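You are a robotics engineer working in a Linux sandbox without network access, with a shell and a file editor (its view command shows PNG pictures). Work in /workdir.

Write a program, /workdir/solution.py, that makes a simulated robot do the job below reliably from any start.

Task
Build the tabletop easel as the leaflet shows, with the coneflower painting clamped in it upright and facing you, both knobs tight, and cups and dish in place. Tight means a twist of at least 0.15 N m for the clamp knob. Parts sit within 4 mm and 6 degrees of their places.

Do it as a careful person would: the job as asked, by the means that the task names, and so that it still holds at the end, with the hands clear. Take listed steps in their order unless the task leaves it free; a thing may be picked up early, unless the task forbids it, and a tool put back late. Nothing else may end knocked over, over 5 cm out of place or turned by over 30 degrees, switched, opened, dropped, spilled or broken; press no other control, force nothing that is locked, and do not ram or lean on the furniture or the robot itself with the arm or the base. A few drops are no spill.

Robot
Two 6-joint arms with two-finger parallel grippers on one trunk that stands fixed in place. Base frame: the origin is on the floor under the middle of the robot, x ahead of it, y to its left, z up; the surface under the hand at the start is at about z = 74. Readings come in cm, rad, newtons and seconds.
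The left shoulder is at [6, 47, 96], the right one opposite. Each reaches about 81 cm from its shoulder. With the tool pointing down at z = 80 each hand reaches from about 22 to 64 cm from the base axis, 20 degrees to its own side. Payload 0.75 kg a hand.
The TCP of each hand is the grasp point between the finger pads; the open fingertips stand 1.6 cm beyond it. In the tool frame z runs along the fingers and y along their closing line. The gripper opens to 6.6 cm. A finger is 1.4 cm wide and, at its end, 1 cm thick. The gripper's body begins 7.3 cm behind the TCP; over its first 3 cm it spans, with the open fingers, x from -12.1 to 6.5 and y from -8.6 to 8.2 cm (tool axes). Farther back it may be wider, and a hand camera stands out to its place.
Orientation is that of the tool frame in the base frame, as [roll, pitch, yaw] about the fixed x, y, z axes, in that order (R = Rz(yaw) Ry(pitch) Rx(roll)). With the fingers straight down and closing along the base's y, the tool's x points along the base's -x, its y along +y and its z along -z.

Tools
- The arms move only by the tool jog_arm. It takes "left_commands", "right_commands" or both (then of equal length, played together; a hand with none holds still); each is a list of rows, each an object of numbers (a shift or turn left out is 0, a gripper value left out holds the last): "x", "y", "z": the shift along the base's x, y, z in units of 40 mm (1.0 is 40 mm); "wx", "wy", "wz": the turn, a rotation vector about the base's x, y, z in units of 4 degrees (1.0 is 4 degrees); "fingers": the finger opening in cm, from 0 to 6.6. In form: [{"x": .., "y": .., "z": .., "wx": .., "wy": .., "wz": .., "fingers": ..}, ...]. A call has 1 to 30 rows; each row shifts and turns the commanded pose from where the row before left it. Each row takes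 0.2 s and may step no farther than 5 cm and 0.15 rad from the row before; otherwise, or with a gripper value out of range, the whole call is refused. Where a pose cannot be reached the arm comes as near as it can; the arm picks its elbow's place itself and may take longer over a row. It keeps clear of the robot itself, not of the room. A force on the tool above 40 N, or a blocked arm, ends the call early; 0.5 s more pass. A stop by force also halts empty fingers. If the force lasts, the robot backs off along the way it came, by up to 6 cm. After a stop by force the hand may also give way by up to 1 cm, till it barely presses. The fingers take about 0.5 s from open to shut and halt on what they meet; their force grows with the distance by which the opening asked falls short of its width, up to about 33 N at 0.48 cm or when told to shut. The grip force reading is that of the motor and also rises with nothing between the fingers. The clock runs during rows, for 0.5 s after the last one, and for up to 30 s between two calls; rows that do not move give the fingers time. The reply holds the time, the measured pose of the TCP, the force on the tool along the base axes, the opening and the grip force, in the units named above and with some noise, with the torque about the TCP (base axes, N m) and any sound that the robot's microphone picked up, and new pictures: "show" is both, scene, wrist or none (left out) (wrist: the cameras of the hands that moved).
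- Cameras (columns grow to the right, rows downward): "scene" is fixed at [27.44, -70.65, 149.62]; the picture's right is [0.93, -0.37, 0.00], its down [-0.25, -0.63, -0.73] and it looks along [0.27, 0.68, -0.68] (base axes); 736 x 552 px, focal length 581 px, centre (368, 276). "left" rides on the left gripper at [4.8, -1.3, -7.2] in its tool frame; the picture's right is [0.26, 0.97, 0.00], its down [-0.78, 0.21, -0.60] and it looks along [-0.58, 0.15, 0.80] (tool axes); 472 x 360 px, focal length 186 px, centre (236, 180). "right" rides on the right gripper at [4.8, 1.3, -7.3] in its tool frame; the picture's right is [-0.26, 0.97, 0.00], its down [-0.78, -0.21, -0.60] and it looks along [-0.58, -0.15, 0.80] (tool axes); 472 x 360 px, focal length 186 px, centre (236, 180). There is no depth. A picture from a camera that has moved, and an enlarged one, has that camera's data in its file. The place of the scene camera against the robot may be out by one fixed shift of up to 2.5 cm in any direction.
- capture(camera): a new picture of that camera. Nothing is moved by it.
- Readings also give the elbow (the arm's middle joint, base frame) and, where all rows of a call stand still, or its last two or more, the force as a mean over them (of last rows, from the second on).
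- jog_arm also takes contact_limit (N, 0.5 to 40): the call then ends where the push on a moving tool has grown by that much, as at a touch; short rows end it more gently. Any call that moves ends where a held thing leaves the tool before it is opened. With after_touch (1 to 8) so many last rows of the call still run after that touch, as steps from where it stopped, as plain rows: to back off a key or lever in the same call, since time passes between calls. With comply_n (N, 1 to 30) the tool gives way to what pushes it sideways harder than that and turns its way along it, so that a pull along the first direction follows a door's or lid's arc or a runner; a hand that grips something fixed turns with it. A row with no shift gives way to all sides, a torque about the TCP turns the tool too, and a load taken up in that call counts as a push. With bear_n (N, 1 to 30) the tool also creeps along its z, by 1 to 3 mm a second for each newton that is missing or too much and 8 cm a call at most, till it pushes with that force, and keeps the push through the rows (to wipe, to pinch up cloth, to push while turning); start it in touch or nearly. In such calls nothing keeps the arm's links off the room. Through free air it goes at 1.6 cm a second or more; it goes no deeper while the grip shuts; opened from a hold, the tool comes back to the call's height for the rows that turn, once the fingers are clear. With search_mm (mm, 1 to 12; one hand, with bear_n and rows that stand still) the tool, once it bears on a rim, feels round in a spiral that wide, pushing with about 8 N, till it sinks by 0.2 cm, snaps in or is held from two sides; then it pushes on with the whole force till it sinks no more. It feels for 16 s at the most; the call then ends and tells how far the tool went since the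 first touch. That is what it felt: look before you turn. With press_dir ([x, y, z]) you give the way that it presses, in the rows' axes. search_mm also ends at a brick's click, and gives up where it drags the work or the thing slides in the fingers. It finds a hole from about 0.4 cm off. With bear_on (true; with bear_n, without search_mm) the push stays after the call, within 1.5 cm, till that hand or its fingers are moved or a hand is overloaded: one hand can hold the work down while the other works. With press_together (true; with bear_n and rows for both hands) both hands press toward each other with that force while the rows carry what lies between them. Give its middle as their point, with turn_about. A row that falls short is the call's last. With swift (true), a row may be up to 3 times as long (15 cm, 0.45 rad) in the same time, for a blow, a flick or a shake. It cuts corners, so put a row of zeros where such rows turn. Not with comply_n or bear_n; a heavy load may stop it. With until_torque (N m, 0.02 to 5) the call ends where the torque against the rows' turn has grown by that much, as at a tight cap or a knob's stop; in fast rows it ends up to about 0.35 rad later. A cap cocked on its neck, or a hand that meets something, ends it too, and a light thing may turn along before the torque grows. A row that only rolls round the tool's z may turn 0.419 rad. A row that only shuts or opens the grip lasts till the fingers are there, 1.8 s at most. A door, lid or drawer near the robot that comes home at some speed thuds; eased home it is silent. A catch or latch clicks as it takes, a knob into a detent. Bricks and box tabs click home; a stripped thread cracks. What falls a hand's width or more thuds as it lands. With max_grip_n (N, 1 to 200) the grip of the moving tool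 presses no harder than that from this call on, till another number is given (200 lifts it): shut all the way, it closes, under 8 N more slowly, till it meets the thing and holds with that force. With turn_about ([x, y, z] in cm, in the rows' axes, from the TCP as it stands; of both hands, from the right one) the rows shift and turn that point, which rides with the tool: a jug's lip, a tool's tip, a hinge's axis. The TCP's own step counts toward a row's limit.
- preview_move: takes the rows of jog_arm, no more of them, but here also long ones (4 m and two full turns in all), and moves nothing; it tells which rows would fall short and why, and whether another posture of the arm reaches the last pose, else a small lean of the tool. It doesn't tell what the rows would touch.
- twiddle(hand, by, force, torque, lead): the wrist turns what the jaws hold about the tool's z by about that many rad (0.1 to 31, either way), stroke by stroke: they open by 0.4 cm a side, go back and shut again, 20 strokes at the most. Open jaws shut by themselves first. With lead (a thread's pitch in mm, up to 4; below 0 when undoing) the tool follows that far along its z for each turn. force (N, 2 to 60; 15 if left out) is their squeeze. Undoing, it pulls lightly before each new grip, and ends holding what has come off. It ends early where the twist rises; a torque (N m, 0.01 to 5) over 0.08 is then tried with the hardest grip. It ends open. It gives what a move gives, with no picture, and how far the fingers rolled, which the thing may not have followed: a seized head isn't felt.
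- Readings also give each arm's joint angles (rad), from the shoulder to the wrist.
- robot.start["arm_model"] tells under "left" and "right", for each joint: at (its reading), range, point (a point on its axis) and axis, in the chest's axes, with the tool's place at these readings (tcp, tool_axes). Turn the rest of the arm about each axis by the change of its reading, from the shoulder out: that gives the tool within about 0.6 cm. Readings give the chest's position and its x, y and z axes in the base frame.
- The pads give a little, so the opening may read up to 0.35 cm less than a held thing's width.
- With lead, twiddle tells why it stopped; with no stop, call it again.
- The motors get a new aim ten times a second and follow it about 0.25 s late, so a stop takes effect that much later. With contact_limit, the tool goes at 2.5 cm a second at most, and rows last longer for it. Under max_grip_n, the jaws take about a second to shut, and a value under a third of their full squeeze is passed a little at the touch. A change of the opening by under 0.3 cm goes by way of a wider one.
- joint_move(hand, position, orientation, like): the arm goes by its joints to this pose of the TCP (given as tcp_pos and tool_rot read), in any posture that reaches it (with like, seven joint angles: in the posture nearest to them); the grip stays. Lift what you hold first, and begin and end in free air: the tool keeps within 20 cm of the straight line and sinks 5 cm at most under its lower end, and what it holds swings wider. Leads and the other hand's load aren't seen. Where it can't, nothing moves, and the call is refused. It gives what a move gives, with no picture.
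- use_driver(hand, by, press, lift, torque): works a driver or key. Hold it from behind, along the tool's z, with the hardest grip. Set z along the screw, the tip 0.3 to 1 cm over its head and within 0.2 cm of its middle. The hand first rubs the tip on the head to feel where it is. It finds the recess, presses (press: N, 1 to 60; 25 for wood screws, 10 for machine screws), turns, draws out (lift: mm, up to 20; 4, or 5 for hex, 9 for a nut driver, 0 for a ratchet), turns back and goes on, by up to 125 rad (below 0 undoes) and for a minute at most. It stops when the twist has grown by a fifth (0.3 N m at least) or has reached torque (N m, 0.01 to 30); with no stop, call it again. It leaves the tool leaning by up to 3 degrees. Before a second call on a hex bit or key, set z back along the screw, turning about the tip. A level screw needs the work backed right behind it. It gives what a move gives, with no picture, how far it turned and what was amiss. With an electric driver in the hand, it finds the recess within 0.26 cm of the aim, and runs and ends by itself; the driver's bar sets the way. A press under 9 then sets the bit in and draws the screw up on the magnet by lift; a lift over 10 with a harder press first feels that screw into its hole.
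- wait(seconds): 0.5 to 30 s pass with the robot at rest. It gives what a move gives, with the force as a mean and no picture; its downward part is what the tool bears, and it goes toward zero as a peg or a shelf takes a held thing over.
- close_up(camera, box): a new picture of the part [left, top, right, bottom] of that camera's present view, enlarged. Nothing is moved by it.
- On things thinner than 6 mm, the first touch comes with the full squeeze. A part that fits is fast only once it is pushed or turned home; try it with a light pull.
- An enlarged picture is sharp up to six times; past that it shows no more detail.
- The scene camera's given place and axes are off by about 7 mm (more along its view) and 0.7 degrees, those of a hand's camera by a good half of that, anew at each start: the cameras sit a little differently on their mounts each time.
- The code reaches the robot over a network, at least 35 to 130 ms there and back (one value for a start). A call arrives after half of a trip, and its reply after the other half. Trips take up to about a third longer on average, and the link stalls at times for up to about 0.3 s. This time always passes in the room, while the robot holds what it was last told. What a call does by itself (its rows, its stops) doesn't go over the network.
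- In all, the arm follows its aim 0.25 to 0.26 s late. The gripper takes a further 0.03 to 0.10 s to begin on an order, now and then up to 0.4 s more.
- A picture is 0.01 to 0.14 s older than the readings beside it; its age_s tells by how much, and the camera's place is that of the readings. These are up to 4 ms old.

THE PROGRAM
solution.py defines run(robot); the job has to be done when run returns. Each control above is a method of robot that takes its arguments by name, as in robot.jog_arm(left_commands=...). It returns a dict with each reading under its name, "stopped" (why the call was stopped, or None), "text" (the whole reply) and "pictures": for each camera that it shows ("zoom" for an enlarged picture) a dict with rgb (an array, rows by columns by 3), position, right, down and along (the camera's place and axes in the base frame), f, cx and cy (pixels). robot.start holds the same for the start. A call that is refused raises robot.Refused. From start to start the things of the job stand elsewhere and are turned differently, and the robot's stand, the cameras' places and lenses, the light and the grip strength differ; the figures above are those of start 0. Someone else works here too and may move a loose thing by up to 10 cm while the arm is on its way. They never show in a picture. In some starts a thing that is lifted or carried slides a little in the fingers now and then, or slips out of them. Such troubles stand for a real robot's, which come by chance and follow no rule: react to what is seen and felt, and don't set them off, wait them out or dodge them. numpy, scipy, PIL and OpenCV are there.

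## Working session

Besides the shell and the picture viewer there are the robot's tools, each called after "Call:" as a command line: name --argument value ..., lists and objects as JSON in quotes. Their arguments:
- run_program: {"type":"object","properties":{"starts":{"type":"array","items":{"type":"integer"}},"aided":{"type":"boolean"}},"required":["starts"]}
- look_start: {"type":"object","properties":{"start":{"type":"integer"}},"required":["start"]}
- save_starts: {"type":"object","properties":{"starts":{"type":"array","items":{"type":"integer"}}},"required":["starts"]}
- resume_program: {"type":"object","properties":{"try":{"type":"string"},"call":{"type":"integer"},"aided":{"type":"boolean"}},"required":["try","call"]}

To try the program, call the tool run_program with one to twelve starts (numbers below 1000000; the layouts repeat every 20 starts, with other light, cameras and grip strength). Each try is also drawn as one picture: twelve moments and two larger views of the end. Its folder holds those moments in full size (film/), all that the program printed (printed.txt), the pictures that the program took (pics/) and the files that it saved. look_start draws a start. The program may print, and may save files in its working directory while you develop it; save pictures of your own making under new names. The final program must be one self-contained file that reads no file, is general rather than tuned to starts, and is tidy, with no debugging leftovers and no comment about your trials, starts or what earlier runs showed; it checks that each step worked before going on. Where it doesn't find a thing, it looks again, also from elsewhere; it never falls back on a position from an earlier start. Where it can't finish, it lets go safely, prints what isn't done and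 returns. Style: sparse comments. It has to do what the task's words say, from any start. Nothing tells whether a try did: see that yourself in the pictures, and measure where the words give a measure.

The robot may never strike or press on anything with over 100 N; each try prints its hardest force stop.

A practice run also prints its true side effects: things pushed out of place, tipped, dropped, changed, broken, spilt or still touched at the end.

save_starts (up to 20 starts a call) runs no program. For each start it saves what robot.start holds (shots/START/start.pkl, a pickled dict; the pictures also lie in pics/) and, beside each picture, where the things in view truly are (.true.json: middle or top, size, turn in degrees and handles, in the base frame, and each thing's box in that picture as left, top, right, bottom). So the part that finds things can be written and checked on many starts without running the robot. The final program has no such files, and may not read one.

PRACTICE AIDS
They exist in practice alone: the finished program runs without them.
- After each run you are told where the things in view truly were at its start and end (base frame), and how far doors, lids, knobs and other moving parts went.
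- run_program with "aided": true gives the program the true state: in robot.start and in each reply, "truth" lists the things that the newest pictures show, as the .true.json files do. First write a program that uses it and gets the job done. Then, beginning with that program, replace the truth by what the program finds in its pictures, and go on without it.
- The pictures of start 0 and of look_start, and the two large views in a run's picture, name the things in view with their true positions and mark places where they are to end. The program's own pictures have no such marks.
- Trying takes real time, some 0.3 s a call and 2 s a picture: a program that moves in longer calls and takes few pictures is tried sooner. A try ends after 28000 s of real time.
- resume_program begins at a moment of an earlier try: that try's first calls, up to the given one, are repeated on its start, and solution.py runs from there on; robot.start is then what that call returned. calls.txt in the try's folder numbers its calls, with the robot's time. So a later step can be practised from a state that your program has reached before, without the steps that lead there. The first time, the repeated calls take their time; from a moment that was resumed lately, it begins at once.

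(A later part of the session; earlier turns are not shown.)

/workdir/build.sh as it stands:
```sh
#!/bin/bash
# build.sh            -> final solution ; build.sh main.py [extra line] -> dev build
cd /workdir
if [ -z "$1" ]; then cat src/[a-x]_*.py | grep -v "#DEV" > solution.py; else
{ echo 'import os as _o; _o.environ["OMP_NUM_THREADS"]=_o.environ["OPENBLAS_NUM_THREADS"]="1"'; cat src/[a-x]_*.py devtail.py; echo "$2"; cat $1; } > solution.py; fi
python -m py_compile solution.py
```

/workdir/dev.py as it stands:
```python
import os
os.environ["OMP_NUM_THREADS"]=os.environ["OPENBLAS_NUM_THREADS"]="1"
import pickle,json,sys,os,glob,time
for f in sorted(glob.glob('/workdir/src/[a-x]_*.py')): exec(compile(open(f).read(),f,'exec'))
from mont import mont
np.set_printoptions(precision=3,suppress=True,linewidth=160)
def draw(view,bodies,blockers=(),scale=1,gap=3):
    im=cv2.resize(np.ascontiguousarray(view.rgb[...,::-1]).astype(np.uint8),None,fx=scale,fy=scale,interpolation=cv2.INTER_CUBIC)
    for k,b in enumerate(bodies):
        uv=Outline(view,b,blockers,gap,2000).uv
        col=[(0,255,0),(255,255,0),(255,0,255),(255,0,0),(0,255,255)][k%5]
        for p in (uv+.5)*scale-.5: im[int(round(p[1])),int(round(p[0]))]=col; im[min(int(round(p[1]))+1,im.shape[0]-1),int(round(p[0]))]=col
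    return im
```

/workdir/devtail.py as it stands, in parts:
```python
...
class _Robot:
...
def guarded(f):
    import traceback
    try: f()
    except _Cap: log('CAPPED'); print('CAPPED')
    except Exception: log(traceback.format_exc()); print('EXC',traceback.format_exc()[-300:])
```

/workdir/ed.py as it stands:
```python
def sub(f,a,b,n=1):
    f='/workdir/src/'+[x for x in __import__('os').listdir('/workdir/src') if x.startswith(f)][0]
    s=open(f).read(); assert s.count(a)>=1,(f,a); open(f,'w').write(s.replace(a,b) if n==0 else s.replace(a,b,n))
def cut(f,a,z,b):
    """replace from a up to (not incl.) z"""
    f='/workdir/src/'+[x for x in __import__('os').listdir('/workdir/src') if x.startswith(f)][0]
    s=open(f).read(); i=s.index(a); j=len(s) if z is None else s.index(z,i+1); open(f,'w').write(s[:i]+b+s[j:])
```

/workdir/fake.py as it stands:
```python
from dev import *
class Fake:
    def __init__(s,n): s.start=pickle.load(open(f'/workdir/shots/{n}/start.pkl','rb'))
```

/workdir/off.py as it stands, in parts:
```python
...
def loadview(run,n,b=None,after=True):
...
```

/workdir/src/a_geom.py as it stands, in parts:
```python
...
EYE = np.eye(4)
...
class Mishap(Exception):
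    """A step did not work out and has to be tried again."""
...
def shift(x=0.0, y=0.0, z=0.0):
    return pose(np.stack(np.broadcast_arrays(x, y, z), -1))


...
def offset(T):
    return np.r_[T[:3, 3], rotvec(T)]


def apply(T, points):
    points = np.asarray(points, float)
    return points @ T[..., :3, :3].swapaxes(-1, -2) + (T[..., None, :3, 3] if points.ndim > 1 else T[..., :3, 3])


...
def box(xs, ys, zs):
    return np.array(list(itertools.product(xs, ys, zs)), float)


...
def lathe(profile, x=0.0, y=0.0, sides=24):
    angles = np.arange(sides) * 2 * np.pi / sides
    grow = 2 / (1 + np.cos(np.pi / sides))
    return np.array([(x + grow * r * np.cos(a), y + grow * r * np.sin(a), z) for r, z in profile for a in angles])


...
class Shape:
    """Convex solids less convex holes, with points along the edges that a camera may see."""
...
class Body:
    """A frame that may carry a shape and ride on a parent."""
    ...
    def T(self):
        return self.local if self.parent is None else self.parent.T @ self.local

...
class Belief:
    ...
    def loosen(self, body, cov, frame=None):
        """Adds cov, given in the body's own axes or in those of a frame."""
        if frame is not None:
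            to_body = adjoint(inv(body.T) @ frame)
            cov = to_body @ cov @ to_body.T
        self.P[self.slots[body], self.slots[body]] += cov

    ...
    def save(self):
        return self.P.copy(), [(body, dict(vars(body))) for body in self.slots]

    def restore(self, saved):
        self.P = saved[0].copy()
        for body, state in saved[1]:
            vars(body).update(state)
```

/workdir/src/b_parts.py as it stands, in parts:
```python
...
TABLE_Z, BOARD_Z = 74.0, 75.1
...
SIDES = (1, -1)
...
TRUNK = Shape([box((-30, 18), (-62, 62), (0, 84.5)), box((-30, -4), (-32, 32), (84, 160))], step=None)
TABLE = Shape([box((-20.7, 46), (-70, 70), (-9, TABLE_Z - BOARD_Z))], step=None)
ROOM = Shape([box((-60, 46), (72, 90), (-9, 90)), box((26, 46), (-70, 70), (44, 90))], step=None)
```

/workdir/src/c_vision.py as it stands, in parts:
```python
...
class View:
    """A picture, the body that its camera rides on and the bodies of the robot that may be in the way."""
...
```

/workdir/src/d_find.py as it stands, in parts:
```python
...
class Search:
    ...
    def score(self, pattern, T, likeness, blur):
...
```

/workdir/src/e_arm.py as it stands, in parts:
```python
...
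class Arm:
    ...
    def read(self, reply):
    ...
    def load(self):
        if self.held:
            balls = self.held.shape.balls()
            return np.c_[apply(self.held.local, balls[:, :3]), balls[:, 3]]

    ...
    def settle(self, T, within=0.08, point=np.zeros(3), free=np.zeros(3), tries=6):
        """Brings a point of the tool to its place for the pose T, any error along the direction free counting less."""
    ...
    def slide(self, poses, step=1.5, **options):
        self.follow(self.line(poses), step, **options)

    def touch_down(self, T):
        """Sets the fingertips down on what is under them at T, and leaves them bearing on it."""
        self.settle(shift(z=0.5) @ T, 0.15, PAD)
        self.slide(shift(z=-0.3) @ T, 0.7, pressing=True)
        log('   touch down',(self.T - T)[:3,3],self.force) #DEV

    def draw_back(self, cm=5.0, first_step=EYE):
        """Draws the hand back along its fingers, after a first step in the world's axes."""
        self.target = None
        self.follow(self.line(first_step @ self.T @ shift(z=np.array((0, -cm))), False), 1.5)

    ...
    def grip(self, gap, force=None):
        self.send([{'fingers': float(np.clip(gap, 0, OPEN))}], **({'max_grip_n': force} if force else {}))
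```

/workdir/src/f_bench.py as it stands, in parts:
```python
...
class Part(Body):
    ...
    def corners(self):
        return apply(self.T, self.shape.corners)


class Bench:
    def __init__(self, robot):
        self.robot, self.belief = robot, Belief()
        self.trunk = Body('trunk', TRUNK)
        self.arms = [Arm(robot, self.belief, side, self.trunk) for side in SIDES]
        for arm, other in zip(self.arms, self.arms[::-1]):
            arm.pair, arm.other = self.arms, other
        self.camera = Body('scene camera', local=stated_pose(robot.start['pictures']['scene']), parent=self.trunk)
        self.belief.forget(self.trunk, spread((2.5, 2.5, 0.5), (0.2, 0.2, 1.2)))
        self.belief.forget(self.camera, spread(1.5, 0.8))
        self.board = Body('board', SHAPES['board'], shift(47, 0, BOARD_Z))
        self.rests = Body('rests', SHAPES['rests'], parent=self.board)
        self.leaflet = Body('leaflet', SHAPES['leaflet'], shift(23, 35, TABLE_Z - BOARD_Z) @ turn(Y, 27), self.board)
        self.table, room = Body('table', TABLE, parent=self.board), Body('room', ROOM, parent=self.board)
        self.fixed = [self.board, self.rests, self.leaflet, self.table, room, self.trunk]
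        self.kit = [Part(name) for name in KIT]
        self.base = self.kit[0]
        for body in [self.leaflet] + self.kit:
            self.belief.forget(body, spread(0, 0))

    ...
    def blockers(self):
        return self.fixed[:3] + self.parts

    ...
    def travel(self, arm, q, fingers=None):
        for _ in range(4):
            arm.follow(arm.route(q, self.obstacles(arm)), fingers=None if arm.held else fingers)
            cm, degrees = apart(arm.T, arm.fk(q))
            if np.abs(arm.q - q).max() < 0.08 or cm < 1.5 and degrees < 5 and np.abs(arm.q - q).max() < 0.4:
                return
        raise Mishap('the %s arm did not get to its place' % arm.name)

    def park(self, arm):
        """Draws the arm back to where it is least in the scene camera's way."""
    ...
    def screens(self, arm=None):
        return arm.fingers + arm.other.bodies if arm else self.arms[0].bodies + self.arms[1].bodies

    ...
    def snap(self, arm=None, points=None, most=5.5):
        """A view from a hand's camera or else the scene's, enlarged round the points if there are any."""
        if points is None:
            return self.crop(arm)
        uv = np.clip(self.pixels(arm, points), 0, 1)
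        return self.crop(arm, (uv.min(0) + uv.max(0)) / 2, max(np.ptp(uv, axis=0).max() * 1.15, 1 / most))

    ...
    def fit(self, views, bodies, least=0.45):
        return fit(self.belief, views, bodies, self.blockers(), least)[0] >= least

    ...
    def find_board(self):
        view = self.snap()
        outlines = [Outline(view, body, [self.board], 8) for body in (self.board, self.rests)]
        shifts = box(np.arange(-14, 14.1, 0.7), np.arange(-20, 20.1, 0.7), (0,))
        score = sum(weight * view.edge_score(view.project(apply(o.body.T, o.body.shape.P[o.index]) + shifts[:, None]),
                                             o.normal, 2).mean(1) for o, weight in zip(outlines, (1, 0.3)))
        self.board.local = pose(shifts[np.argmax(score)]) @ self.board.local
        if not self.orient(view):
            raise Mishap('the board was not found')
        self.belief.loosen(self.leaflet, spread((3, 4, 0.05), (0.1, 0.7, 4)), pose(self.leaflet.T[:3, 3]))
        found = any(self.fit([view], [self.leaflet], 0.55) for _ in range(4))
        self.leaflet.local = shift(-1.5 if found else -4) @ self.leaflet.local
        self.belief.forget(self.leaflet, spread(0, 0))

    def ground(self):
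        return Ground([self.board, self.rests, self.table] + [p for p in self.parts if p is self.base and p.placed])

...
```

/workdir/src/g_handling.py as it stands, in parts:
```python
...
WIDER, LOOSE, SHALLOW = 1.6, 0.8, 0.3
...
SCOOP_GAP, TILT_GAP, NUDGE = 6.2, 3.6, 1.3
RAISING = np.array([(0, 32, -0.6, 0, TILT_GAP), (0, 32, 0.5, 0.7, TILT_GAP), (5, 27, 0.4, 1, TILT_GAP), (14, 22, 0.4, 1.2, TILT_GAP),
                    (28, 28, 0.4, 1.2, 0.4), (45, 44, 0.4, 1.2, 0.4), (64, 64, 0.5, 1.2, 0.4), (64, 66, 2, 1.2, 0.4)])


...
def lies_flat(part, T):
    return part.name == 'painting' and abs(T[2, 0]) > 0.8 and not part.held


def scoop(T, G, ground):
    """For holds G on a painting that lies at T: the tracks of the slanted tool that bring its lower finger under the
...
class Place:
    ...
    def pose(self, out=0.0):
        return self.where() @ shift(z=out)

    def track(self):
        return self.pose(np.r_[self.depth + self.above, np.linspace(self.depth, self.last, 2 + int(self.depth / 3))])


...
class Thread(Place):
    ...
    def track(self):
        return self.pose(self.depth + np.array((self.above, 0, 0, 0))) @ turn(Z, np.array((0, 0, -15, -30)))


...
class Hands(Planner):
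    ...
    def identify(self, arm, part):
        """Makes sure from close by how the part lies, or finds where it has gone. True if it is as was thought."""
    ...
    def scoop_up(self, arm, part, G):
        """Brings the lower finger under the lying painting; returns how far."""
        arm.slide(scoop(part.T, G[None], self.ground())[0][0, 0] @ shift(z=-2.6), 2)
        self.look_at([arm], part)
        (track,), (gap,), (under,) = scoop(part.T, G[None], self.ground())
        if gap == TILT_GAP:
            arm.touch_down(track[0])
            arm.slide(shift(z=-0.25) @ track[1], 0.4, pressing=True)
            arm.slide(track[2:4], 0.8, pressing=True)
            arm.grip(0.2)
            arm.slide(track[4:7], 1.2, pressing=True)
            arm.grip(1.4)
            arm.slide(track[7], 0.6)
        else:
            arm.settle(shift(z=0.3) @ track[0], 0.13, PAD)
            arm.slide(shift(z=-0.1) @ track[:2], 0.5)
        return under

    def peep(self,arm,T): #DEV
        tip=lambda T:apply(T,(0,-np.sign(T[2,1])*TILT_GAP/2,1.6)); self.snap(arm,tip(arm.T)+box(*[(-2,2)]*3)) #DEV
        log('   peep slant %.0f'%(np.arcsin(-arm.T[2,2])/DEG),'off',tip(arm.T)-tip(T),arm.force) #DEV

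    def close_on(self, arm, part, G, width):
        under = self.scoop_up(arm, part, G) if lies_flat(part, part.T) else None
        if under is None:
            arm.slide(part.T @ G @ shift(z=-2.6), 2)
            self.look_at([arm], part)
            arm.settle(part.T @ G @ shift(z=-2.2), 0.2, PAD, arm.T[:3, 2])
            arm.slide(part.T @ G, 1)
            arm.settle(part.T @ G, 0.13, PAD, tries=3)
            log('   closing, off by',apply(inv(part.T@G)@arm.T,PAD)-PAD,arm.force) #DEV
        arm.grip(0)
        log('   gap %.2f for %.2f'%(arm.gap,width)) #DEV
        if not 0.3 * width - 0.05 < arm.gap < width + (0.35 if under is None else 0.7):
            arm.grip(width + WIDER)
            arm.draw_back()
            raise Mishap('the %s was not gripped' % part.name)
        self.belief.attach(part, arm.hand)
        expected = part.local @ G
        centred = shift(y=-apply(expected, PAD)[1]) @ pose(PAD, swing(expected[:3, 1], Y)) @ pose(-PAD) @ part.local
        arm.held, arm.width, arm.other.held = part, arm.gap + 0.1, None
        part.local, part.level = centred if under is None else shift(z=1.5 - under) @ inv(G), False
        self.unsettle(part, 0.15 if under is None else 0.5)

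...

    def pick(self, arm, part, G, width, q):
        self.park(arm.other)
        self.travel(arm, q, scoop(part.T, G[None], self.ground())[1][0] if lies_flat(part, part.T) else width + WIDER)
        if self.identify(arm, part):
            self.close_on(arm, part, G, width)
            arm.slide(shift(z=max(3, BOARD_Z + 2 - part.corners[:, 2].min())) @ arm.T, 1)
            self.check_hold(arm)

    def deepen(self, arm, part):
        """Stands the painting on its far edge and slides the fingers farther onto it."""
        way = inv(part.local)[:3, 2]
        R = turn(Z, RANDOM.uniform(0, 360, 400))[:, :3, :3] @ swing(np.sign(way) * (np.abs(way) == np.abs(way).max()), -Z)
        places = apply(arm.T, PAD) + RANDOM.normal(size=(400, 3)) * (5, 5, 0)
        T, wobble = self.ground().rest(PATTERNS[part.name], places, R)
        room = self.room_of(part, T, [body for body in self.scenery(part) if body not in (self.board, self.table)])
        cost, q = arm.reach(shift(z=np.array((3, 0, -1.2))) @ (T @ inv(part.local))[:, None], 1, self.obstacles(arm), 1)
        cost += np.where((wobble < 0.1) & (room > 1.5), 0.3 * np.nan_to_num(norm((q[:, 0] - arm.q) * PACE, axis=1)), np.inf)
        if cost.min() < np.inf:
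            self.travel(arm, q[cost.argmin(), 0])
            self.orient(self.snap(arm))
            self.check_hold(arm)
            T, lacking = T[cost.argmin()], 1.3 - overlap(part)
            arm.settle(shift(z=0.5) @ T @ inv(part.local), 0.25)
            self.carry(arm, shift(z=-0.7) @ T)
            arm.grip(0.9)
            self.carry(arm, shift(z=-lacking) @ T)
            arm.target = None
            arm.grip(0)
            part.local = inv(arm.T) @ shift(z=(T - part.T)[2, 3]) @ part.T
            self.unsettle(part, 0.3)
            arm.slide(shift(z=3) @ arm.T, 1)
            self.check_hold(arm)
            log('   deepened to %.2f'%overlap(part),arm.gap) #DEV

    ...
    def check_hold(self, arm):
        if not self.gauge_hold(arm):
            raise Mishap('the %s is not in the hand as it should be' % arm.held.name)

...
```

```bash
cd /workdir; cat src/d_find.py | sed -n 1,14p; sed -n 25,190p src/d_find.py; cat off.py show.py
```

```text
# ---------------------------------------------------------------- finding the parts

# Logarithms of red to green, blue to green and brightness against the board's, then their spreads.
OAK = (0.13, -0.16, -0.1), (0.05, 0.08, 0.4)
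WHITE = (-0.06, 0.15, 0.15), (0.05, 0.07, 0.3)
TINTS = {'base': OAK, 'ledge': OAK, 'rail': OAK, 'dish': WHITE, 'painting': WHITE,
         'upright': ((0.21, -0.06, -0.7), (0.08, 0.1, 0.35)), 'clamp': ((0.62, 0.09, -0.35), (0.2, 0.15, 0.5)),
         'peg': ((0.17, -0.85, -0.3), (0.14, 0.35, 0.6)), 'cup': ((-0.06, 0.13, -0.55), (0.05, 0.1, 0.5)),
         'knob': ((-0.09, 0.18, -1.25), (0.08, 0.12, 0.4)), 'petal': ((0.06, -2.4, 0.1), (0.12, 1.0, 0.5)),
         'leaf': ((-0.7, -0.75, -0.65), (0.35, 0.5, 0.5))}
PICTURE = {'petal': box((-0.2,), (-1, 0.5, 2, 3.5), (5.5, 6.5)), 'leaf': box((-0.2,), (-3.4, -4.6), (2.9,)),
           'painting': box((-0.2,), (-7, -4, 3, 7), (0.7,))}


def tints(view):
    r, g, b = np.log(cv2.GaussianBlur(view.rgb, (0, 0), 0.7) + 6).transpose(2, 0, 1)
    return np.dstack([r - g, b - g, (r + g) / 2])


def silhouette(view, bodies):
    mask = np.zeros(view.size[::-1], np.uint8)
    for body in bodies:
        for solid in body.shape.solids:
            local = apply(inv(view.camera.T) @ body.T, solid.corners)
            if local[:, 2].max() > 1:
                uv = view.pixels(np.maximum(local, (-np.inf, -np.inf, 1))).round().astype(np.int32)
                cv2.fillConvexPoly(mask, cv2.convexHull(uv), 1)
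    return mask


class Pattern:
    """A few of a shape's edge points with the directions from which each shows, and points of known colour."""

    def __init__(self, name):
        self.name, self.shape = name, SHAPES[name]
        shape = self.shape
        index = np.r_[RANDOM.permutation(np.flatnonzero(~shape.soft))[:110], RANDOM.permutation(np.flatnonzero(shape.soft))[:90]]
        self.P, self.along, self.n1, self.n2, self.soft = (a[index] for a in (shape.P, shape.along, shape.n1, shape.n2, shape.soft))
        self.shows = np.array([~shape.hides(shape.centre + 90 * way, self.P) for way in SIGHTS])
        inner = RANDOM.uniform(shape.corners.min(0), shape.corners.max(0), (900, 3))
        inner = inner[shape.inside(inner)]
        self.patches = PICTURE if name == 'painting' else {name: inner[:50]}
        self.weight = inner.mean(0) - shape.centre if name == 'peg' else np.zeros(3)
        feet = shape.P[~shape.soft]
        feet = feet[np.unique(feet // min(0.6, shape.radius / 4), axis=0, return_index=True)[1]]
        extra = {'base': feet[:0], 'painting': box((-0.2, 0.2), np.arange(-8, 8, 0.9), np.arange(0, 11, 0.9))}.get(name, feet)
        self.feet = np.vstack([shape.corners, extra]).astype(np.float32)

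    def visible(self, eyes):
        a, b = (np.sum(self.P * n, 1) - eyes @ n.T for n in (self.n1, self.n2))
        return np.where(self.soft, a * b < 0, self.shows[np.argmax((eyes - self.shape.centre) @ SIGHTS.T, 1)])


PATTERNS = {name: Pattern(name) for name in UPS}


class Ground:
    """The heights of what a part may lie on."""

    def __init__(self, bodies):
        self.middle, self.heights = bodies[0].T[:2, 3], np.full((600, 400), TABLE_Z - 9, np.float32)
        tops = [apply(body.T, solid.corners) for body in bodies for solid in body.shape.solids]
        for top in sorted(tops, key=lambda corners: corners[:, 2].max()):
            cv2.fillConvexPoly(self.heights, cv2.convexHull(self.cells(top).astype(np.int32)), float(top[:, 2].max()))

    def cells(self, points):
        return np.clip((points[..., :2] - self.middle) * 4 + (200.5, 300.5), 0, (399, 599)).astype(int)

    def height(self, points):
        cells = self.cells(points)
        return self.heights[cells[..., 1], cells[..., 0]]

    def rest(self, pattern, places, R, ways=AROUND[::4], margin=-0.1):
        """Poses with these turns and their centres over these places, lowered till they touch; and how far from
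        lying steady each is."""
        arms = (pattern.feet - np.float32(pattern.shape.centre)) @ np.float32(R).swapaxes(1, 2)
        gaps = arms[..., 2] - self.height(arms + np.float32(places[:, None]))
        lowest = gaps.min(1)
        arms -= np.float32(R @ pattern.weight)[:, None]
        wobble = np.max([(gaps + 9 * (arms @ way < margin)).min(1) for way in ways], 0) - lowest
        return pose(np.c_[places[:, :2], -lowest] - R @ pattern.shape.centre, R), wobble

    def level(self, name, T, margin=-0.1, drop=0.7):
        """The pose near T in which a part would lie level and steady, if there is one."""
        ups, centre = np.array(UPS[name]), apply(T, SHAPES[name].centre)
        up = T[:3, :3] @ ups[np.argmax(ups @ T[2, :3])]
        (level,), (wobble,) = self.rest(PATTERNS[name], centre[None], (swing(up, Z) @ T[:3, :3])[None], AROUND, margin)
        if wobble < 0.12 and up[2] > 0.85 and abs(apply(level, SHAPES[name].centre)[2] - centre[2]) < drop:
            return level


class Search:
    """Looks for parts that lie on the table or the board, in views whose cameras have been placed."""

    def __init__(self, views, board, leaflet, ground, known):
        self.views, self.board, self.leaflet, self.ground, self.known = views, board.T, leaflet.T, ground, list(known)
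        self.clear = [1 - cv2.dilate(silhouette(v, v.screens), np.ones((9, 9))) for v in views]
        self.tints = [tints(v) for v in views]
        wood = [t[silhouette(v, [board]) * clear > silhouette(v, known)] for v, t, clear in zip(views, self.tints, self.clear)]
        for view, tint in zip(views, self.tints):
            same = np.vstack([w[::7] for v, w in zip(views, wood) if v.source == view.source])
            tint -= np.median(same, 0) if len(same) > 50 else (0.08, -0.2, 5.2)

    def score(self, pattern, T, likeness, blur):
        edges, colour, centres = np.zeros((2, len(T), 4)), np.zeros((2, len(T))), apply(T, pattern.shape.centre)
        for k, view in enumerate(self.views):
            scale = view.f / np.median(norm(centres - view.camera.T[:3, 3], axis=1))
            some = np.flatnonzero(view.within(view.project(centres), -0.5 * scale * pattern.shape.radius))
            if len(some):
                local = inv(view.camera.T) @ T[some]
                owner, point = np.nonzero(pattern.visible(inv(local)[:, :3, 3]))
                uv, ahead = (view.pixels(apply(local, P)[owner, point]) for P in (pattern.P, pattern.P + 0.2 * pattern.along))
                seen = view.sample(self.clear[k], uv) * view.within(uv)
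                normal = (ahead - uv)[:, ::-1] * (1, -1)
                match = view.edge_score(uv, normal, int(np.clip(np.log2(blur * scale / 1.5), 0, 3)))
                group = 4 * owner + np.rint(np.arctan2(*normal.T) * 4 / np.pi).astype(int) % 4
                edges[:, some] += [np.bincount(group, w, 4 * len(some)).reshape(-1, 4) for w in (match * seen, seen)]
                for tint, points in pattern.patches.items():
                    uv = view.pixels(apply(local, points))
                    seen = view.sample(self.clear[k], uv) * view.within(uv)
                    colour[:, some] += (view.sample(likeness[tint][k], uv) * seen).mean(1), seen.mean(1)
        weight = edges[1] ** 0.3
        outline = np.sum(weight * np.sqrt(np.maximum(edges[0], 0) / (edges[1] + 2)), 1) / (weight.sum(1) + 0.3)
        return outline ** 2 * colour[0] / (colour[1] + 0.2)

    def candidates(self, name, near=None, radius=0.0):
        """The likeliest poses of a part, with their scores."""
        pattern, shape = PATTERNS[name], SHAPES[name]
        taken = [cv2.dilate(silhouette(v, self.known), np.ones((3, 3))) for v in self.views]
        likeness = {key: [np.exp(-0.25 * cv2.transform(np.square((t - np.float32(TINTS[key][0])) / np.float32(TINTS[key][1])),
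                                                       np.ones((1, 3)))) * (1 - mask) for t, mask in zip(self.tints, taken)]
                    for key in pattern.patches}
        grid = apply(self.board, box(np.arange(-20.4, 30, 0.4), np.arange(-60, 62, 0.4), (0,)))
        grid = grid[(np.abs(apply(inv(self.leaflet), grid)[:, 1]) > 20) | (apply(inv(self.leaflet), grid)[:, 0] < 0)]
        grid = grid if near is None else grid[norm((grid - near)[:, :2], axis=1) < radius]
        grid[:, 2] = self.ground.height(grid) + abs(shape.centre - shape.corners.min(0)) @ np.abs(UPS[name][0])
        weight = np.full(len(grid), 1e-9)
        for view, like, clear in zip(self.views, next(iter(likeness.values())), self.clear):
            uv = view.project(grid)
            busy = cv2.blur(view.edge_maps(2)[0].max(0), (5, 5)) / np.float32(255)
            weight = np.maximum(weight, view.sample(like * clear, uv) ** 2 * view.sample(busy, uv / 4) ** 2 * view.within(uv))
        count = 5000 if near is None else 2000
        places = grid[RANDOM.choice(len(grid), count, p=weight / weight.sum())]
        ups = np.array(UPS[name])[RANDOM.integers(len(UPS[name]), size=count)]
        yaws = RANDOM.uniform(-180, 180, count)
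        tilts = RANDOM.normal(size=(count, 3)) * (1, 1, 0) * RANDOM.choice((0, 0.9 * (name != 'base')), (count, 1)) / max(shape.radius, 2.5)
        R = rot(tilts) @ turn(Z, yaws)[:, :3, :3] @ swing(ups, Z)
        ups, fan = np.array(UPS[name]), np.arange(800) % 40
        for blur in np.geomspace(shape.radius / 4, 0.06, 7 + int(shape.radius / 4)):
            T, wobble = self.ground.rest(pattern, places, R)
            usual = np.max(T[:, 2, :3] @ ups.T * (1 - 0.03 * np.arange(len(ups))), 1)
            scores = self.score(pattern, T, likeness, blur) * usual * (usual > 0.7) / (1 + (wobble / (0.25 + blur)) ** 2)
            best = distinct(name, T, scores, 20)
            parents = np.repeat(T[best], 40, 0)
            R, kicks = parents[:, :3, :3], RANDOM.normal(size=(800, 6)) * (fan[:, None] > 1) * 0.8 * blur
            level = swing(apply(pose(R=R), ups[np.argmax(R[:, 2] @ ups.T, 1)][:, None])[:, 0], Z) @ R
            kicks[:, 3:5] *= (name != 'base') * RANDOM.choice((0, 1, 2.5), (800, 1)) * (fan[:, None] % 3 != 1)
            R = rot(kicks[:, 3:] / shape.radius) @ np.where(fan[:, None, None] % 3 == 1, level, R)
            places = apply(parents, shape.centre) + kicks[:, :3]
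        return T[best[:4]], scores[best[:4]]


def distinct(name, T, scores, most):
    """The best scoring poses that are not like a better one."""
    centres, left, best = apply(T, SHAPES[name].centre), scores.copy(), []
    for _ in range(most):
        best.append(np.argmax(left))
        angle = between(T[:, :3, 2], T[best[-1], :3, 2]) if name in ROUND else apart(T, T[best[-1]])[1]
        left[(angle < 25) & (norm(centres - centres[best[-1]], axis=1) < 0.8 + 0.2 * SHAPES[name].radius)] = -1
    return best
exec(open("dev.py").read()); exec(open("fake.py").read().split("\n",1)[1])
OFFLINE=True
exec(open('/workdir/devtail.py').read())
def loadview(run,n,b=None,after=True):
    d=pickle.load(open(f'{run}/d/{n}.pkl','rb'))
    if b is None: b=Bench(Fake(int(run.split('start')[-1])%20))
    st=d['state']
    if after and os.path.exists(f'{run}/d/{n}.after'):
        a=pickle.load(open(f'{run}/d/{n}.after','rb'))
        a['P']=st['P']; st=a
    _load(b,st)
    p=dict(d['meta'],rgb=cv2.imread(f'{run}/d/{n}.png')[...,::-1].copy())
    arm={'left':b.arms[0],'right':b.arms[1]}.get(d['cam'])
    v=View(p,arm.camera if arm else b.camera,arm.fingers+arm.other.bodies if arm else b.arms[0].bodies+b.arms[1].bodies)
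    v.cam=d['cam']; v.truth=d['truth']
    return b,v
def calls(run): return sorted(int(f.split('/')[-1][:-4]) for f in glob.glob(run+'/d/*.pkl'))
TN={'easel base':'base','easel upright':'upright','easel ledge':'ledge','stop peg':'peg','water cup':'cup','coneflower painting':'painting','top clamp':'clamp','head rail':'rail','porcelain dish':'dish','clamp knob':'knob','tabletop easel leaflet':'leaflet'}
exec(open("off.py").read())
# show.py run cols scale calls... : pictures with fitted outlines
run=sorted(glob.glob('runs/'+sys.argv[1]+'*'))[0]; ims=[]
for n in sys.argv[4:]:
    raw=n.endswith('r'); b,v=loadview(run,int(n.rstrip('rb')),after=not n.endswith('b'))
    im=draw(v,[] if raw else b.parts,b.blockers(),gap=4); cv2.putText(im,n,(3,16),0,.6,(0,255,255),2); ims.append(cv2.resize(im,(472,360),interpolation=cv2.INTER_AREA) if float(sys.argv[3])<=1 else im)
cv2.imwrite('v/a.png',mont(ims,int(sys.argv[2]),min(float(sys.argv[3]),1)))
```

```bash
cd /workdir; cat > t41.py <<'EOF'
exec(open("off.py").read())
b,v=loadview('runs/030_start99',3)
im=draw(v,[b.board,b.rests],[b.board],gap=4); cv2.imwrite('v/a.png',im); print(b.board.T[:3,3], offset(b.trunk.T))
EOF
python t41.py; for r in runs/02[4589]_* runs/030_*; do echo -n "$(basename $r | sed 's/_start/:/') $(grep -a -m3 'board+rests' $r/log.txt | awk '{printf "%s ", $(NF-5)}') | "; done
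```

```text
[51.2 10.1 75.1] [-4.12 -0.99  0.13 -0.   -0.   -0.03]
024:1 0.69 0.74 0.57  | 024:14 0.69 0.73 0.79  | 024:17 0.69 0.76 0.84  | 024:18 0.71 0.73 0.70  | 024:19 0.67 0.75 0.67  | 024:21 0.68 0.75 0.75  | 024:28 0.69 0.85 0.84  | 024:34 0.70 0.74 0.70  | 024:37 0.72 0.75 0.73  | 024:8 0.73 0.84 0.92  | 025:1 0.68 0.74 0.57  | 025:14 0.70 0.73 0.80  | 025:17 0.69 0.77 0.84  | 025:18 0.70 0.74 0.70  | 025:19 0.67 0.76 0.66  | 025:21 0.67 0.75 0.75  | 025:28 0.72 0.86 0.85  | 025:38 0.84 0.81 0.83  | 025:39 0.70 0.79 0.75  | 025:8 0.72 0.84 0.92  | 028:1 0.73 0.69 0.70  | 028:11 0.59 0.76 0.76  | 028:13 0.65 0.82 0.76  | 028:14 0.70 0.73 0.80  | 028:19 0.68 0.75 0.68  | 028:39 0.71 0.79 0.75  | 028:4 0.61 0.74 0.76  | 028:7 0.59 0.71 0.69  | 028:8 0.72 0.83 0.92  | 028:9 0.61 0.79 0.74  | 029:40 0.61 0.76 0.77  | 029:41 0.71 0.78 0.80  | 029:42 0.83 0.72 0.80  | 029:43 0.67 0.76 0.72  | 029:49 0.60 0.84 0.77  | 029:50 0.60 0.69 0.71  | 029:52 0.85 0.79 0.77  | 029:55 0.64 0.60 0.47  | 029:56 0.62 0.76 0.70  | 029:59 0.74 0.77 0.76  | 030:117 0.71 0.73 0.63  | 030:118 0.69 0.80 0.76  | 030:119 0.69 0.74 0.73  | 030:61 0.71 0.80 0.74  | 030:68 0.72 0.91 0.82  | 030:77 0.68 0.77 0.70  | 030:79 0.67 0.72 0.67  | 030:81 0.67 0.74 0.84  | 030:94 0.68 0.74 0.68  | 030:99 0.56 0.39 0.42  | 
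```

View /workdir/v/a.png

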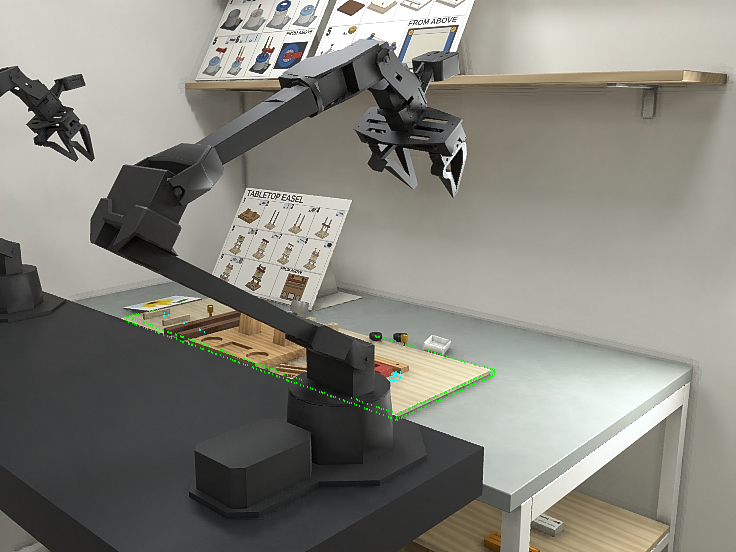

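```bash
cd /workdir; ls shots | tr '\n' ' '; cat fake.py; cat > t41.py <<'EOF'
exec(open("off.py").read())
b,v=loadview('runs/030_start99',3,after=False)
b.trunk.local=EYE; v.screens=[]
d=Body('deck',Shape([box((-30,17),(-61,61),(78,84))],step=.5),parent=b.trunk)
im=draw(v,[d],[],gap=4); cv2.imwrite('v/a.png',im); print(v.camera.T[:3,3])
import json
for n in sorted(map(int,os.listdir('shots'))):
    s=pickle.load(open(f'shots/{n}/start.pkl','rb')); print(n,np.round(s['pictures']['scene']['position']).astype(int),end=' ')
EOF
python t41.py
```

```text
0 1 10 11 12 13 14 15 16 17 18 19 2 200 201 202 203 204 205 206 207 208 209 210 211 212 213 214 215 216 217 218 220 221 222 223 224 225 226 227 228 229 230 231 232 233 234 235 236 237 238 239 3 38 4 5 6 7 8 9 from dev import *
class Fake:
    def __init__(s,n): s.start=pickle.load(open(f'/workdir/shots/{n}/start.pkl','rb'))
[ -56.42 -107.19  125.55]
0 [ 27 -71 150] 1 [ 17  46 170] 2 [ -1 -55 193] 3 [-18 -80 222] 4 [  2 -72 187] 5 [-13 -53 196] 6 [  6  39 218] 7 [-18 -82 221] 8 [  1 -77 181] 9 [-33 -62 225] 10 [ 16 -98 157] 11 [  4 -67 197] 12 [ 16 -91 174] 13 [ 29 -16 184] 14 [-11 -60 193] 15 [-24 -91 189] 16 [  6 -50 165] 17 [ 11   7 213] 18 [ 19  28 182] 19 [-16 -94 204] 38 [-16 -37 141] 200 [ 20 -82 167] 201 [ -7 -67 163] 202 [-17 -82 220] 203 [-24 -67 227] 204 [ -7 -76 179] 205 [ 11 -70 141] 206 [-15 -44 197] 207 [  2  50 216] 208 [ 11 -43 166] 209 [-14 -87 218] 210 [  -1 -129  177] 211 [ 27  35 180] 212 [ 18 -72 138] 213 [ 30   2 185] 214 [-29 -93 213] 215 [-31 -93 210] 216 [  4  -5 219] 217 [  5 -22 165] 218 [ 15 -31 167] 220 [  2 -64 173] 221 [ 14 -73 150] 222 [ 24 -22 177] 223 [ 22 -11 181] 224 [-14 -63 186] 225 [  8  20 219] 226 [ -3 -54 196] 227 [  9  31 184] 228 [ -9 -54 194] 229 [ 23  28 183] 230 [ 20 -63 146] 231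 [ 22 -21 183] 232 [  2 -64 193] 233 [ 19 -81 189] 234 [ -37 -102  199] 235 [ -31 -105  171] 236 [ 16 -19 183] 237 [  2 -65 180] 238 [-20 -61 227] 239 [-12 -86 213] 
```

View /workdir/v/a.png

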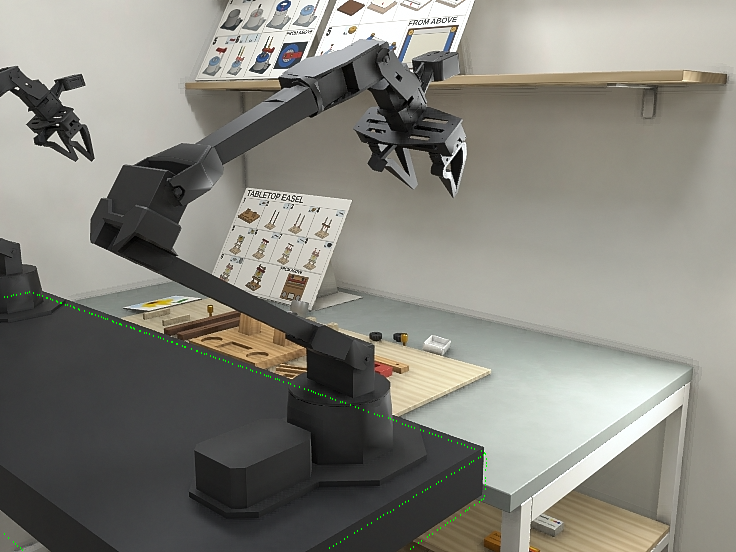

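```bash
cd /workdir; cat > t22.py <<'EOF'
from ed import *
sub('b',"TABLE = Shape(","STAND = Shape([box((0, 18.5), (-62, 62), (70, 84.5))] + [lathe([(7, 84), (7, 99)], 6, s * 47, 8) for s in SIDES], step=None)\nTABLE = Shape(")
sub('f',"        self.trunk = Body('trunk', TRUNK)\n","        self.trunk = Body('trunk', TRUNK)\n        self.stand = Body('stand', STAND, parent=self.trunk)\n")
sub('f',"if arm else self.arms[0].bodies + self.arms[1].bodies","if arm else self.arms[0].bodies + self.arms[1].bodies + [self.stand]")
cut('f',"        self.board.local = pose(shifts[np.argmax(score)])","        self.belief.loosen(self.leaflet",
'''        views = [view, self.snap(None, apply(self.board.T, box((-17, 17), (-36, 40), (0,))))]
        before, start, results = self.belief.save(), self.board.local, []
        for _ in range(4):
            best = shifts[np.argmax(score)]
            score[norm(shifts - best, axis=1) < 3] = -np.inf
            self.board.local = pose(best) @ start
            share = fit(self.belief, views, [self.board, self.rests], self.blockers(), 0)[0]
            results.append((share - 0.005 * norm(self.trunk.T[:3, 3]), self.board.local, self.belief.save()))
            self.belief.restore(before)
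        log('BOARD',*['%.2f %s'%(r[0],r[1][:2,3]) for r in results]) #DEV
        share, self.board.local, best = max(results, key=first)
        if share < 0.4:
            raise Mishap('the board was not found')
        self.belief.restore(best)
''')
# painting
sub('g',"(5, 27, 0.4, 1, TILT_GAP), (14, 22, 0.4, 1.2, TILT_GAP),\n                    (28, 28","(5, 27, 0.4, 1, TILT_GAP), (28, 28")
sub('g',"(28, 28, 0.4, 1.2, 0.4), (45, 44","(28, 28, 0.4, 1.2, 0.4),\n                    (45, 44")
cut('g',"        if gap == TILT_GAP:\n            arm.touch_down","        else:\n            arm.settle(shift(z=0.3) @ track[0]",
'''        if not under:
            arm.draw_back()
            raise Mishap('there is no room under the painting')
        if gap == TILT_GAP:
            arm.touch_down(track[0])
            arm.slide(shift(z=-0.25) @ track[1], 0.4, pressing=True)
            arm.slide(track[2], 0.8, pressing=True)
            arm.grip(0)
            arm.slide(track[3:6], 1.2, pressing=True)
            arm.grip(1.4)
            arm.slide(track[6], 0.6)
''')
cut('g',"    def peep(self,arm,T): #DEV","    def close_on(",'')
cut('g',"    def pick(self, arm, part, G, width, q):","    def deepen(",
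'''    def pick(self, arm, part, G, width, q):
        def opening():
            _, (gap,), (under,) = scoop(part.T, G[None], self.ground()) if lies_flat(part, part.T) else (0, [width + WIDER], [1])
            return gap * (under > 0)

        gap = opening()
        self.park(arm.other)
        self.travel(arm, q, gap)
        if self.identify(arm, part) and opening() == gap:
            self.close_on(arm, part, G, width)
            arm.slide(shift(z=max(3, BOARD_Z + 2 - part.corners[:, 2].min())) @ arm.T, 1)
            self.check_hold(arm)

''')
EOF
python t22.py; grep -n "^RAISING" -A2 src/g_handling.py; cat > t41.py <<'EOF'
exec(open("off.py").read())
_l=log
def log(*a):
    if a[0]=='BOARD': _l(*a)
for run in sorted(glob.glob('runs/030_*')):
    b,v=loadview(run,3,after=False); v2=loadview(run,5,b)[1]; v3=loadview(run,6,b)[1] if os.path.exists(run+'/d/6.pkl') else v2; loadview(run,3,b,after=False)
    b.board.local=shift(47,0,BOARD_Z)
    for x in (v,v2): x.screens=b.screens()
    q=[v,v2]; b.snap=lambda *a:q.pop(0); print(run[-4:],end=' '); b.find_board()
import json
for n in sorted(map(int,os.listdir('shots'))):
    b=Bench(Fake(n)); v=View(b.robot.start['pictures']['scene'],b.camera,b.screens()); b.snap=lambda *a:v
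    f=glob.glob(f'shots/{n}/**/*scene.true.json',recursive=True)[0]; t=json.load(open(f)); t=t if isinstance(t,list) else t.get('things',t)
    c=[x['centre'] for x in t if x['name']=='easel board']
    log=lambda *a:0
    try: b.find_board()
    except Mishap as e: print(n,e)
    print(n,'%.1f'%norm((inv(b.trunk.T)@b.board.T)[:2,3]-c[0][:2]) if c else '?',end=' | ')
EOF
python t41.py
```

```text
27:RAISING = np.array([(0, 32, -0.6, 0, TILT_GAP), (0, 32, 0.5, 0.7, TILT_GAP), (5, 27, 0.4, 1, TILT_GAP), (28, 28, 0.4, 1.2, 0.4),
28-                    (45, 44, 0.4, 1.2, 0.4), (64, 64, 0.5, 1.2, 0.4), (64, 66, 2, 1.2, 0.4)])
29-
t117 0 0| BOARD 0.66 [44.9  5.9] 0.64 [44.9  9.4] 0.67 [44.9  1.7] 0.65 [44.9 -1.8]Traceback (most recent call last):
  File "/workdir/t41.py", line 6, in <module>
    b,v=loadview(run,3,after=False); v2=loadview(run,5,b)[1]; v3=loadview(run,6,b)[1] if os.path.exists(run+'/d/6.pkl') else v2; loadview(run,3,b,after=False)
                                        ~~~~~~~~^^^^^^^^^
  File "<string>", line 5, in loadview
FileNotFoundError: [Errno 2] No such file or directory: 'runs/030_start118/d/5.pkl'
```

```bash
cd /workdir; cat > t22.py <<'EOF'
from ed import *
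sub('f',"share - 0.005 * norm(self.trunk.T[:3, 3])","share - 0.05 * bool(results)")
EOF
python t22.py; sed -i "s/v2=loadview(run,5,b)\[1\]; v3=.*; loadview(run,3/v2=loadview(run,calls(run)[1],b)[1]; loadview(run,3/" t41.py; python t41.py
```

```text
t117 0 0| BOARD 0.70 [44.9  5.9] 0.64 [44.9  9.4] 0.63 [44.9  1.7] 0.63 [44.9 -1.8]
t118 0 0| BOARD 0.74 [45.6  8. ] 0.69 [42.1  7.3] 0.68 [45.6  4.5] 0.65 [41.4 19.9]
t119 0 0| BOARD 0.70 [44.9  6.6] 0.65 [41.4  7.3] 0.65 [44.9  3.1] 0.66 [44.9 10.1]
rt61 0 0| BOARD 0.76 [49.8 -7.4] 0.73 [46.3 -7.4] 0.71 [ 48.4 -10.2] 0.40 [45.6 19.2]
rt68 0 0| BOARD 0.79 [47.  -1.8] 0.73 [47.   1.7] 0.72 [47.  -5.3] 0.73 [47.   5.2]
rt77 0 0| BOARD 0.65 [47.   4.5] 0.62 [47.  -1.8] 0.63 [47.  8.] 0.49 [47.  -5.3]
rt79 0 0| BOARD 0.71 [43.5  9.4] 0.64 [40.   9.4] 0.66 [44.2  3.1] 0.66 [43.5 12.9]
rt81 0 0| BOARD 0.72 [52.6 -6.7] 0.68 [49.1 -7.4] 0.33 [48.4 18.5] 0.66 [48.4  3.1]
rt94 0 0| BOARD 0.69 [44.9  0.3] 0.61 [41.4  0.3] 0.55 [44.9  3.8] 0.40 [44.9  8.7]
rt99 0 0| BOARD 0.84 [45.6  9.4] 0.77 [48.4 10.8] 0.71 [49.8  8. ] 0.84 [42.8  8. ]
0 0.7 | 1 0.1 | 2 1.3 | 3 1.6 | 4 2.4 | 5 1.9 | 6 1.4 | 7 3.6 | 8 1.1 | 9 1.5 | 10 1.4 | 11 0.8 | 12 0.2 | 13 1.3 | 14 0.4 | 15 1.5 | 16 1.1 | 17 0.9 | 18 1.3 | 19 1.7 | 38 0.3 | 200 ? | 201 0.6 | 202 0.9 | 203 1.9 | 204 1.7 | 205 0.8 | 206 0.6 | 207 1.7 | 208 1.8 | 209 0.6 | 210 1.9 | 211 0.9 | 212 1.9 | 213 1.3 | 214 1.1 | 215 1.5 | 216 1.7 | 217 1.1 | 218 0.9 | 220 1.5 | 221 2.3 | 222 1.5 | 223 1.6 | 224 0.4 | 225 1.0 | 226 0.8 | 227 1.6 | 228 2.2 | 229 0.4 | 230 1.2 | 231 1.2 | 232 1.3 | 233 1.0 | 234 0.7 | 235 0.7 | 236 3.1 | 237 0.8 | 238 0.5 | 239 1.4 | 
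```

```bash
cd /workdir; rm -rf runs/030_*/d runs/030_*/pics; (timeout 400 python mock.py 028_start14 > v/mock2.txt 2>&1 &); timeout 400 python mock.py 029_start55 > v/mock.txt 2>&1; sleep 5; for f in v/mock.txt v/mock2.txt; do tail -2 $f; grep -c MISHAP $f; grep -c "STEP" $f; done; cat > exp11.py <<'EOF'

_run=run
def run(robot): guarded(lambda:_run(_Robot(robot)))
EOF
./build.sh exp11.py "LIMIT_=3400; MISH_=9; WALL_=5700"; rm -rf bak/src_031; cp -r src bak/src_031
```

```text
peg True
cpu 92.48509073257446 sim 1090.600000000094
1
14
169 447|    push to -0.50: -0.49 [-0.01 -0.  ] [0 0 0]
172 452|    REST clamp 0
7
```

```bash
cd /workdir; grep -B4 MISHAP v/mock.txt | cut -c1-160; sleep 45; tail -2 v/mock2.txt; grep -c MISHAP v/mock2.txt
```

```text
313 886|    sight 3 off [ 0.24 -0.25  1.37] [-8.5  -8.48 -0.  ]
314 887|    sight 3 off [ 0.23 -0.24  1.06] [-8.47 -8.45 -0.02]
315 891|    entered to 1.50 [-0.13 -0.2 ] [0 0 0]
317 894|    REST dish [-0.13 -0.2  -0.8  -0.57  0.37  0.  ]
317 894| MISHAP the dish is not home
375 1054| PLAN cup [('1.8', 'l', 'NoneType'), ('inf', 'r', 'NoneType')]
375 1054|    hold left [0.  0.  2.5]0
```

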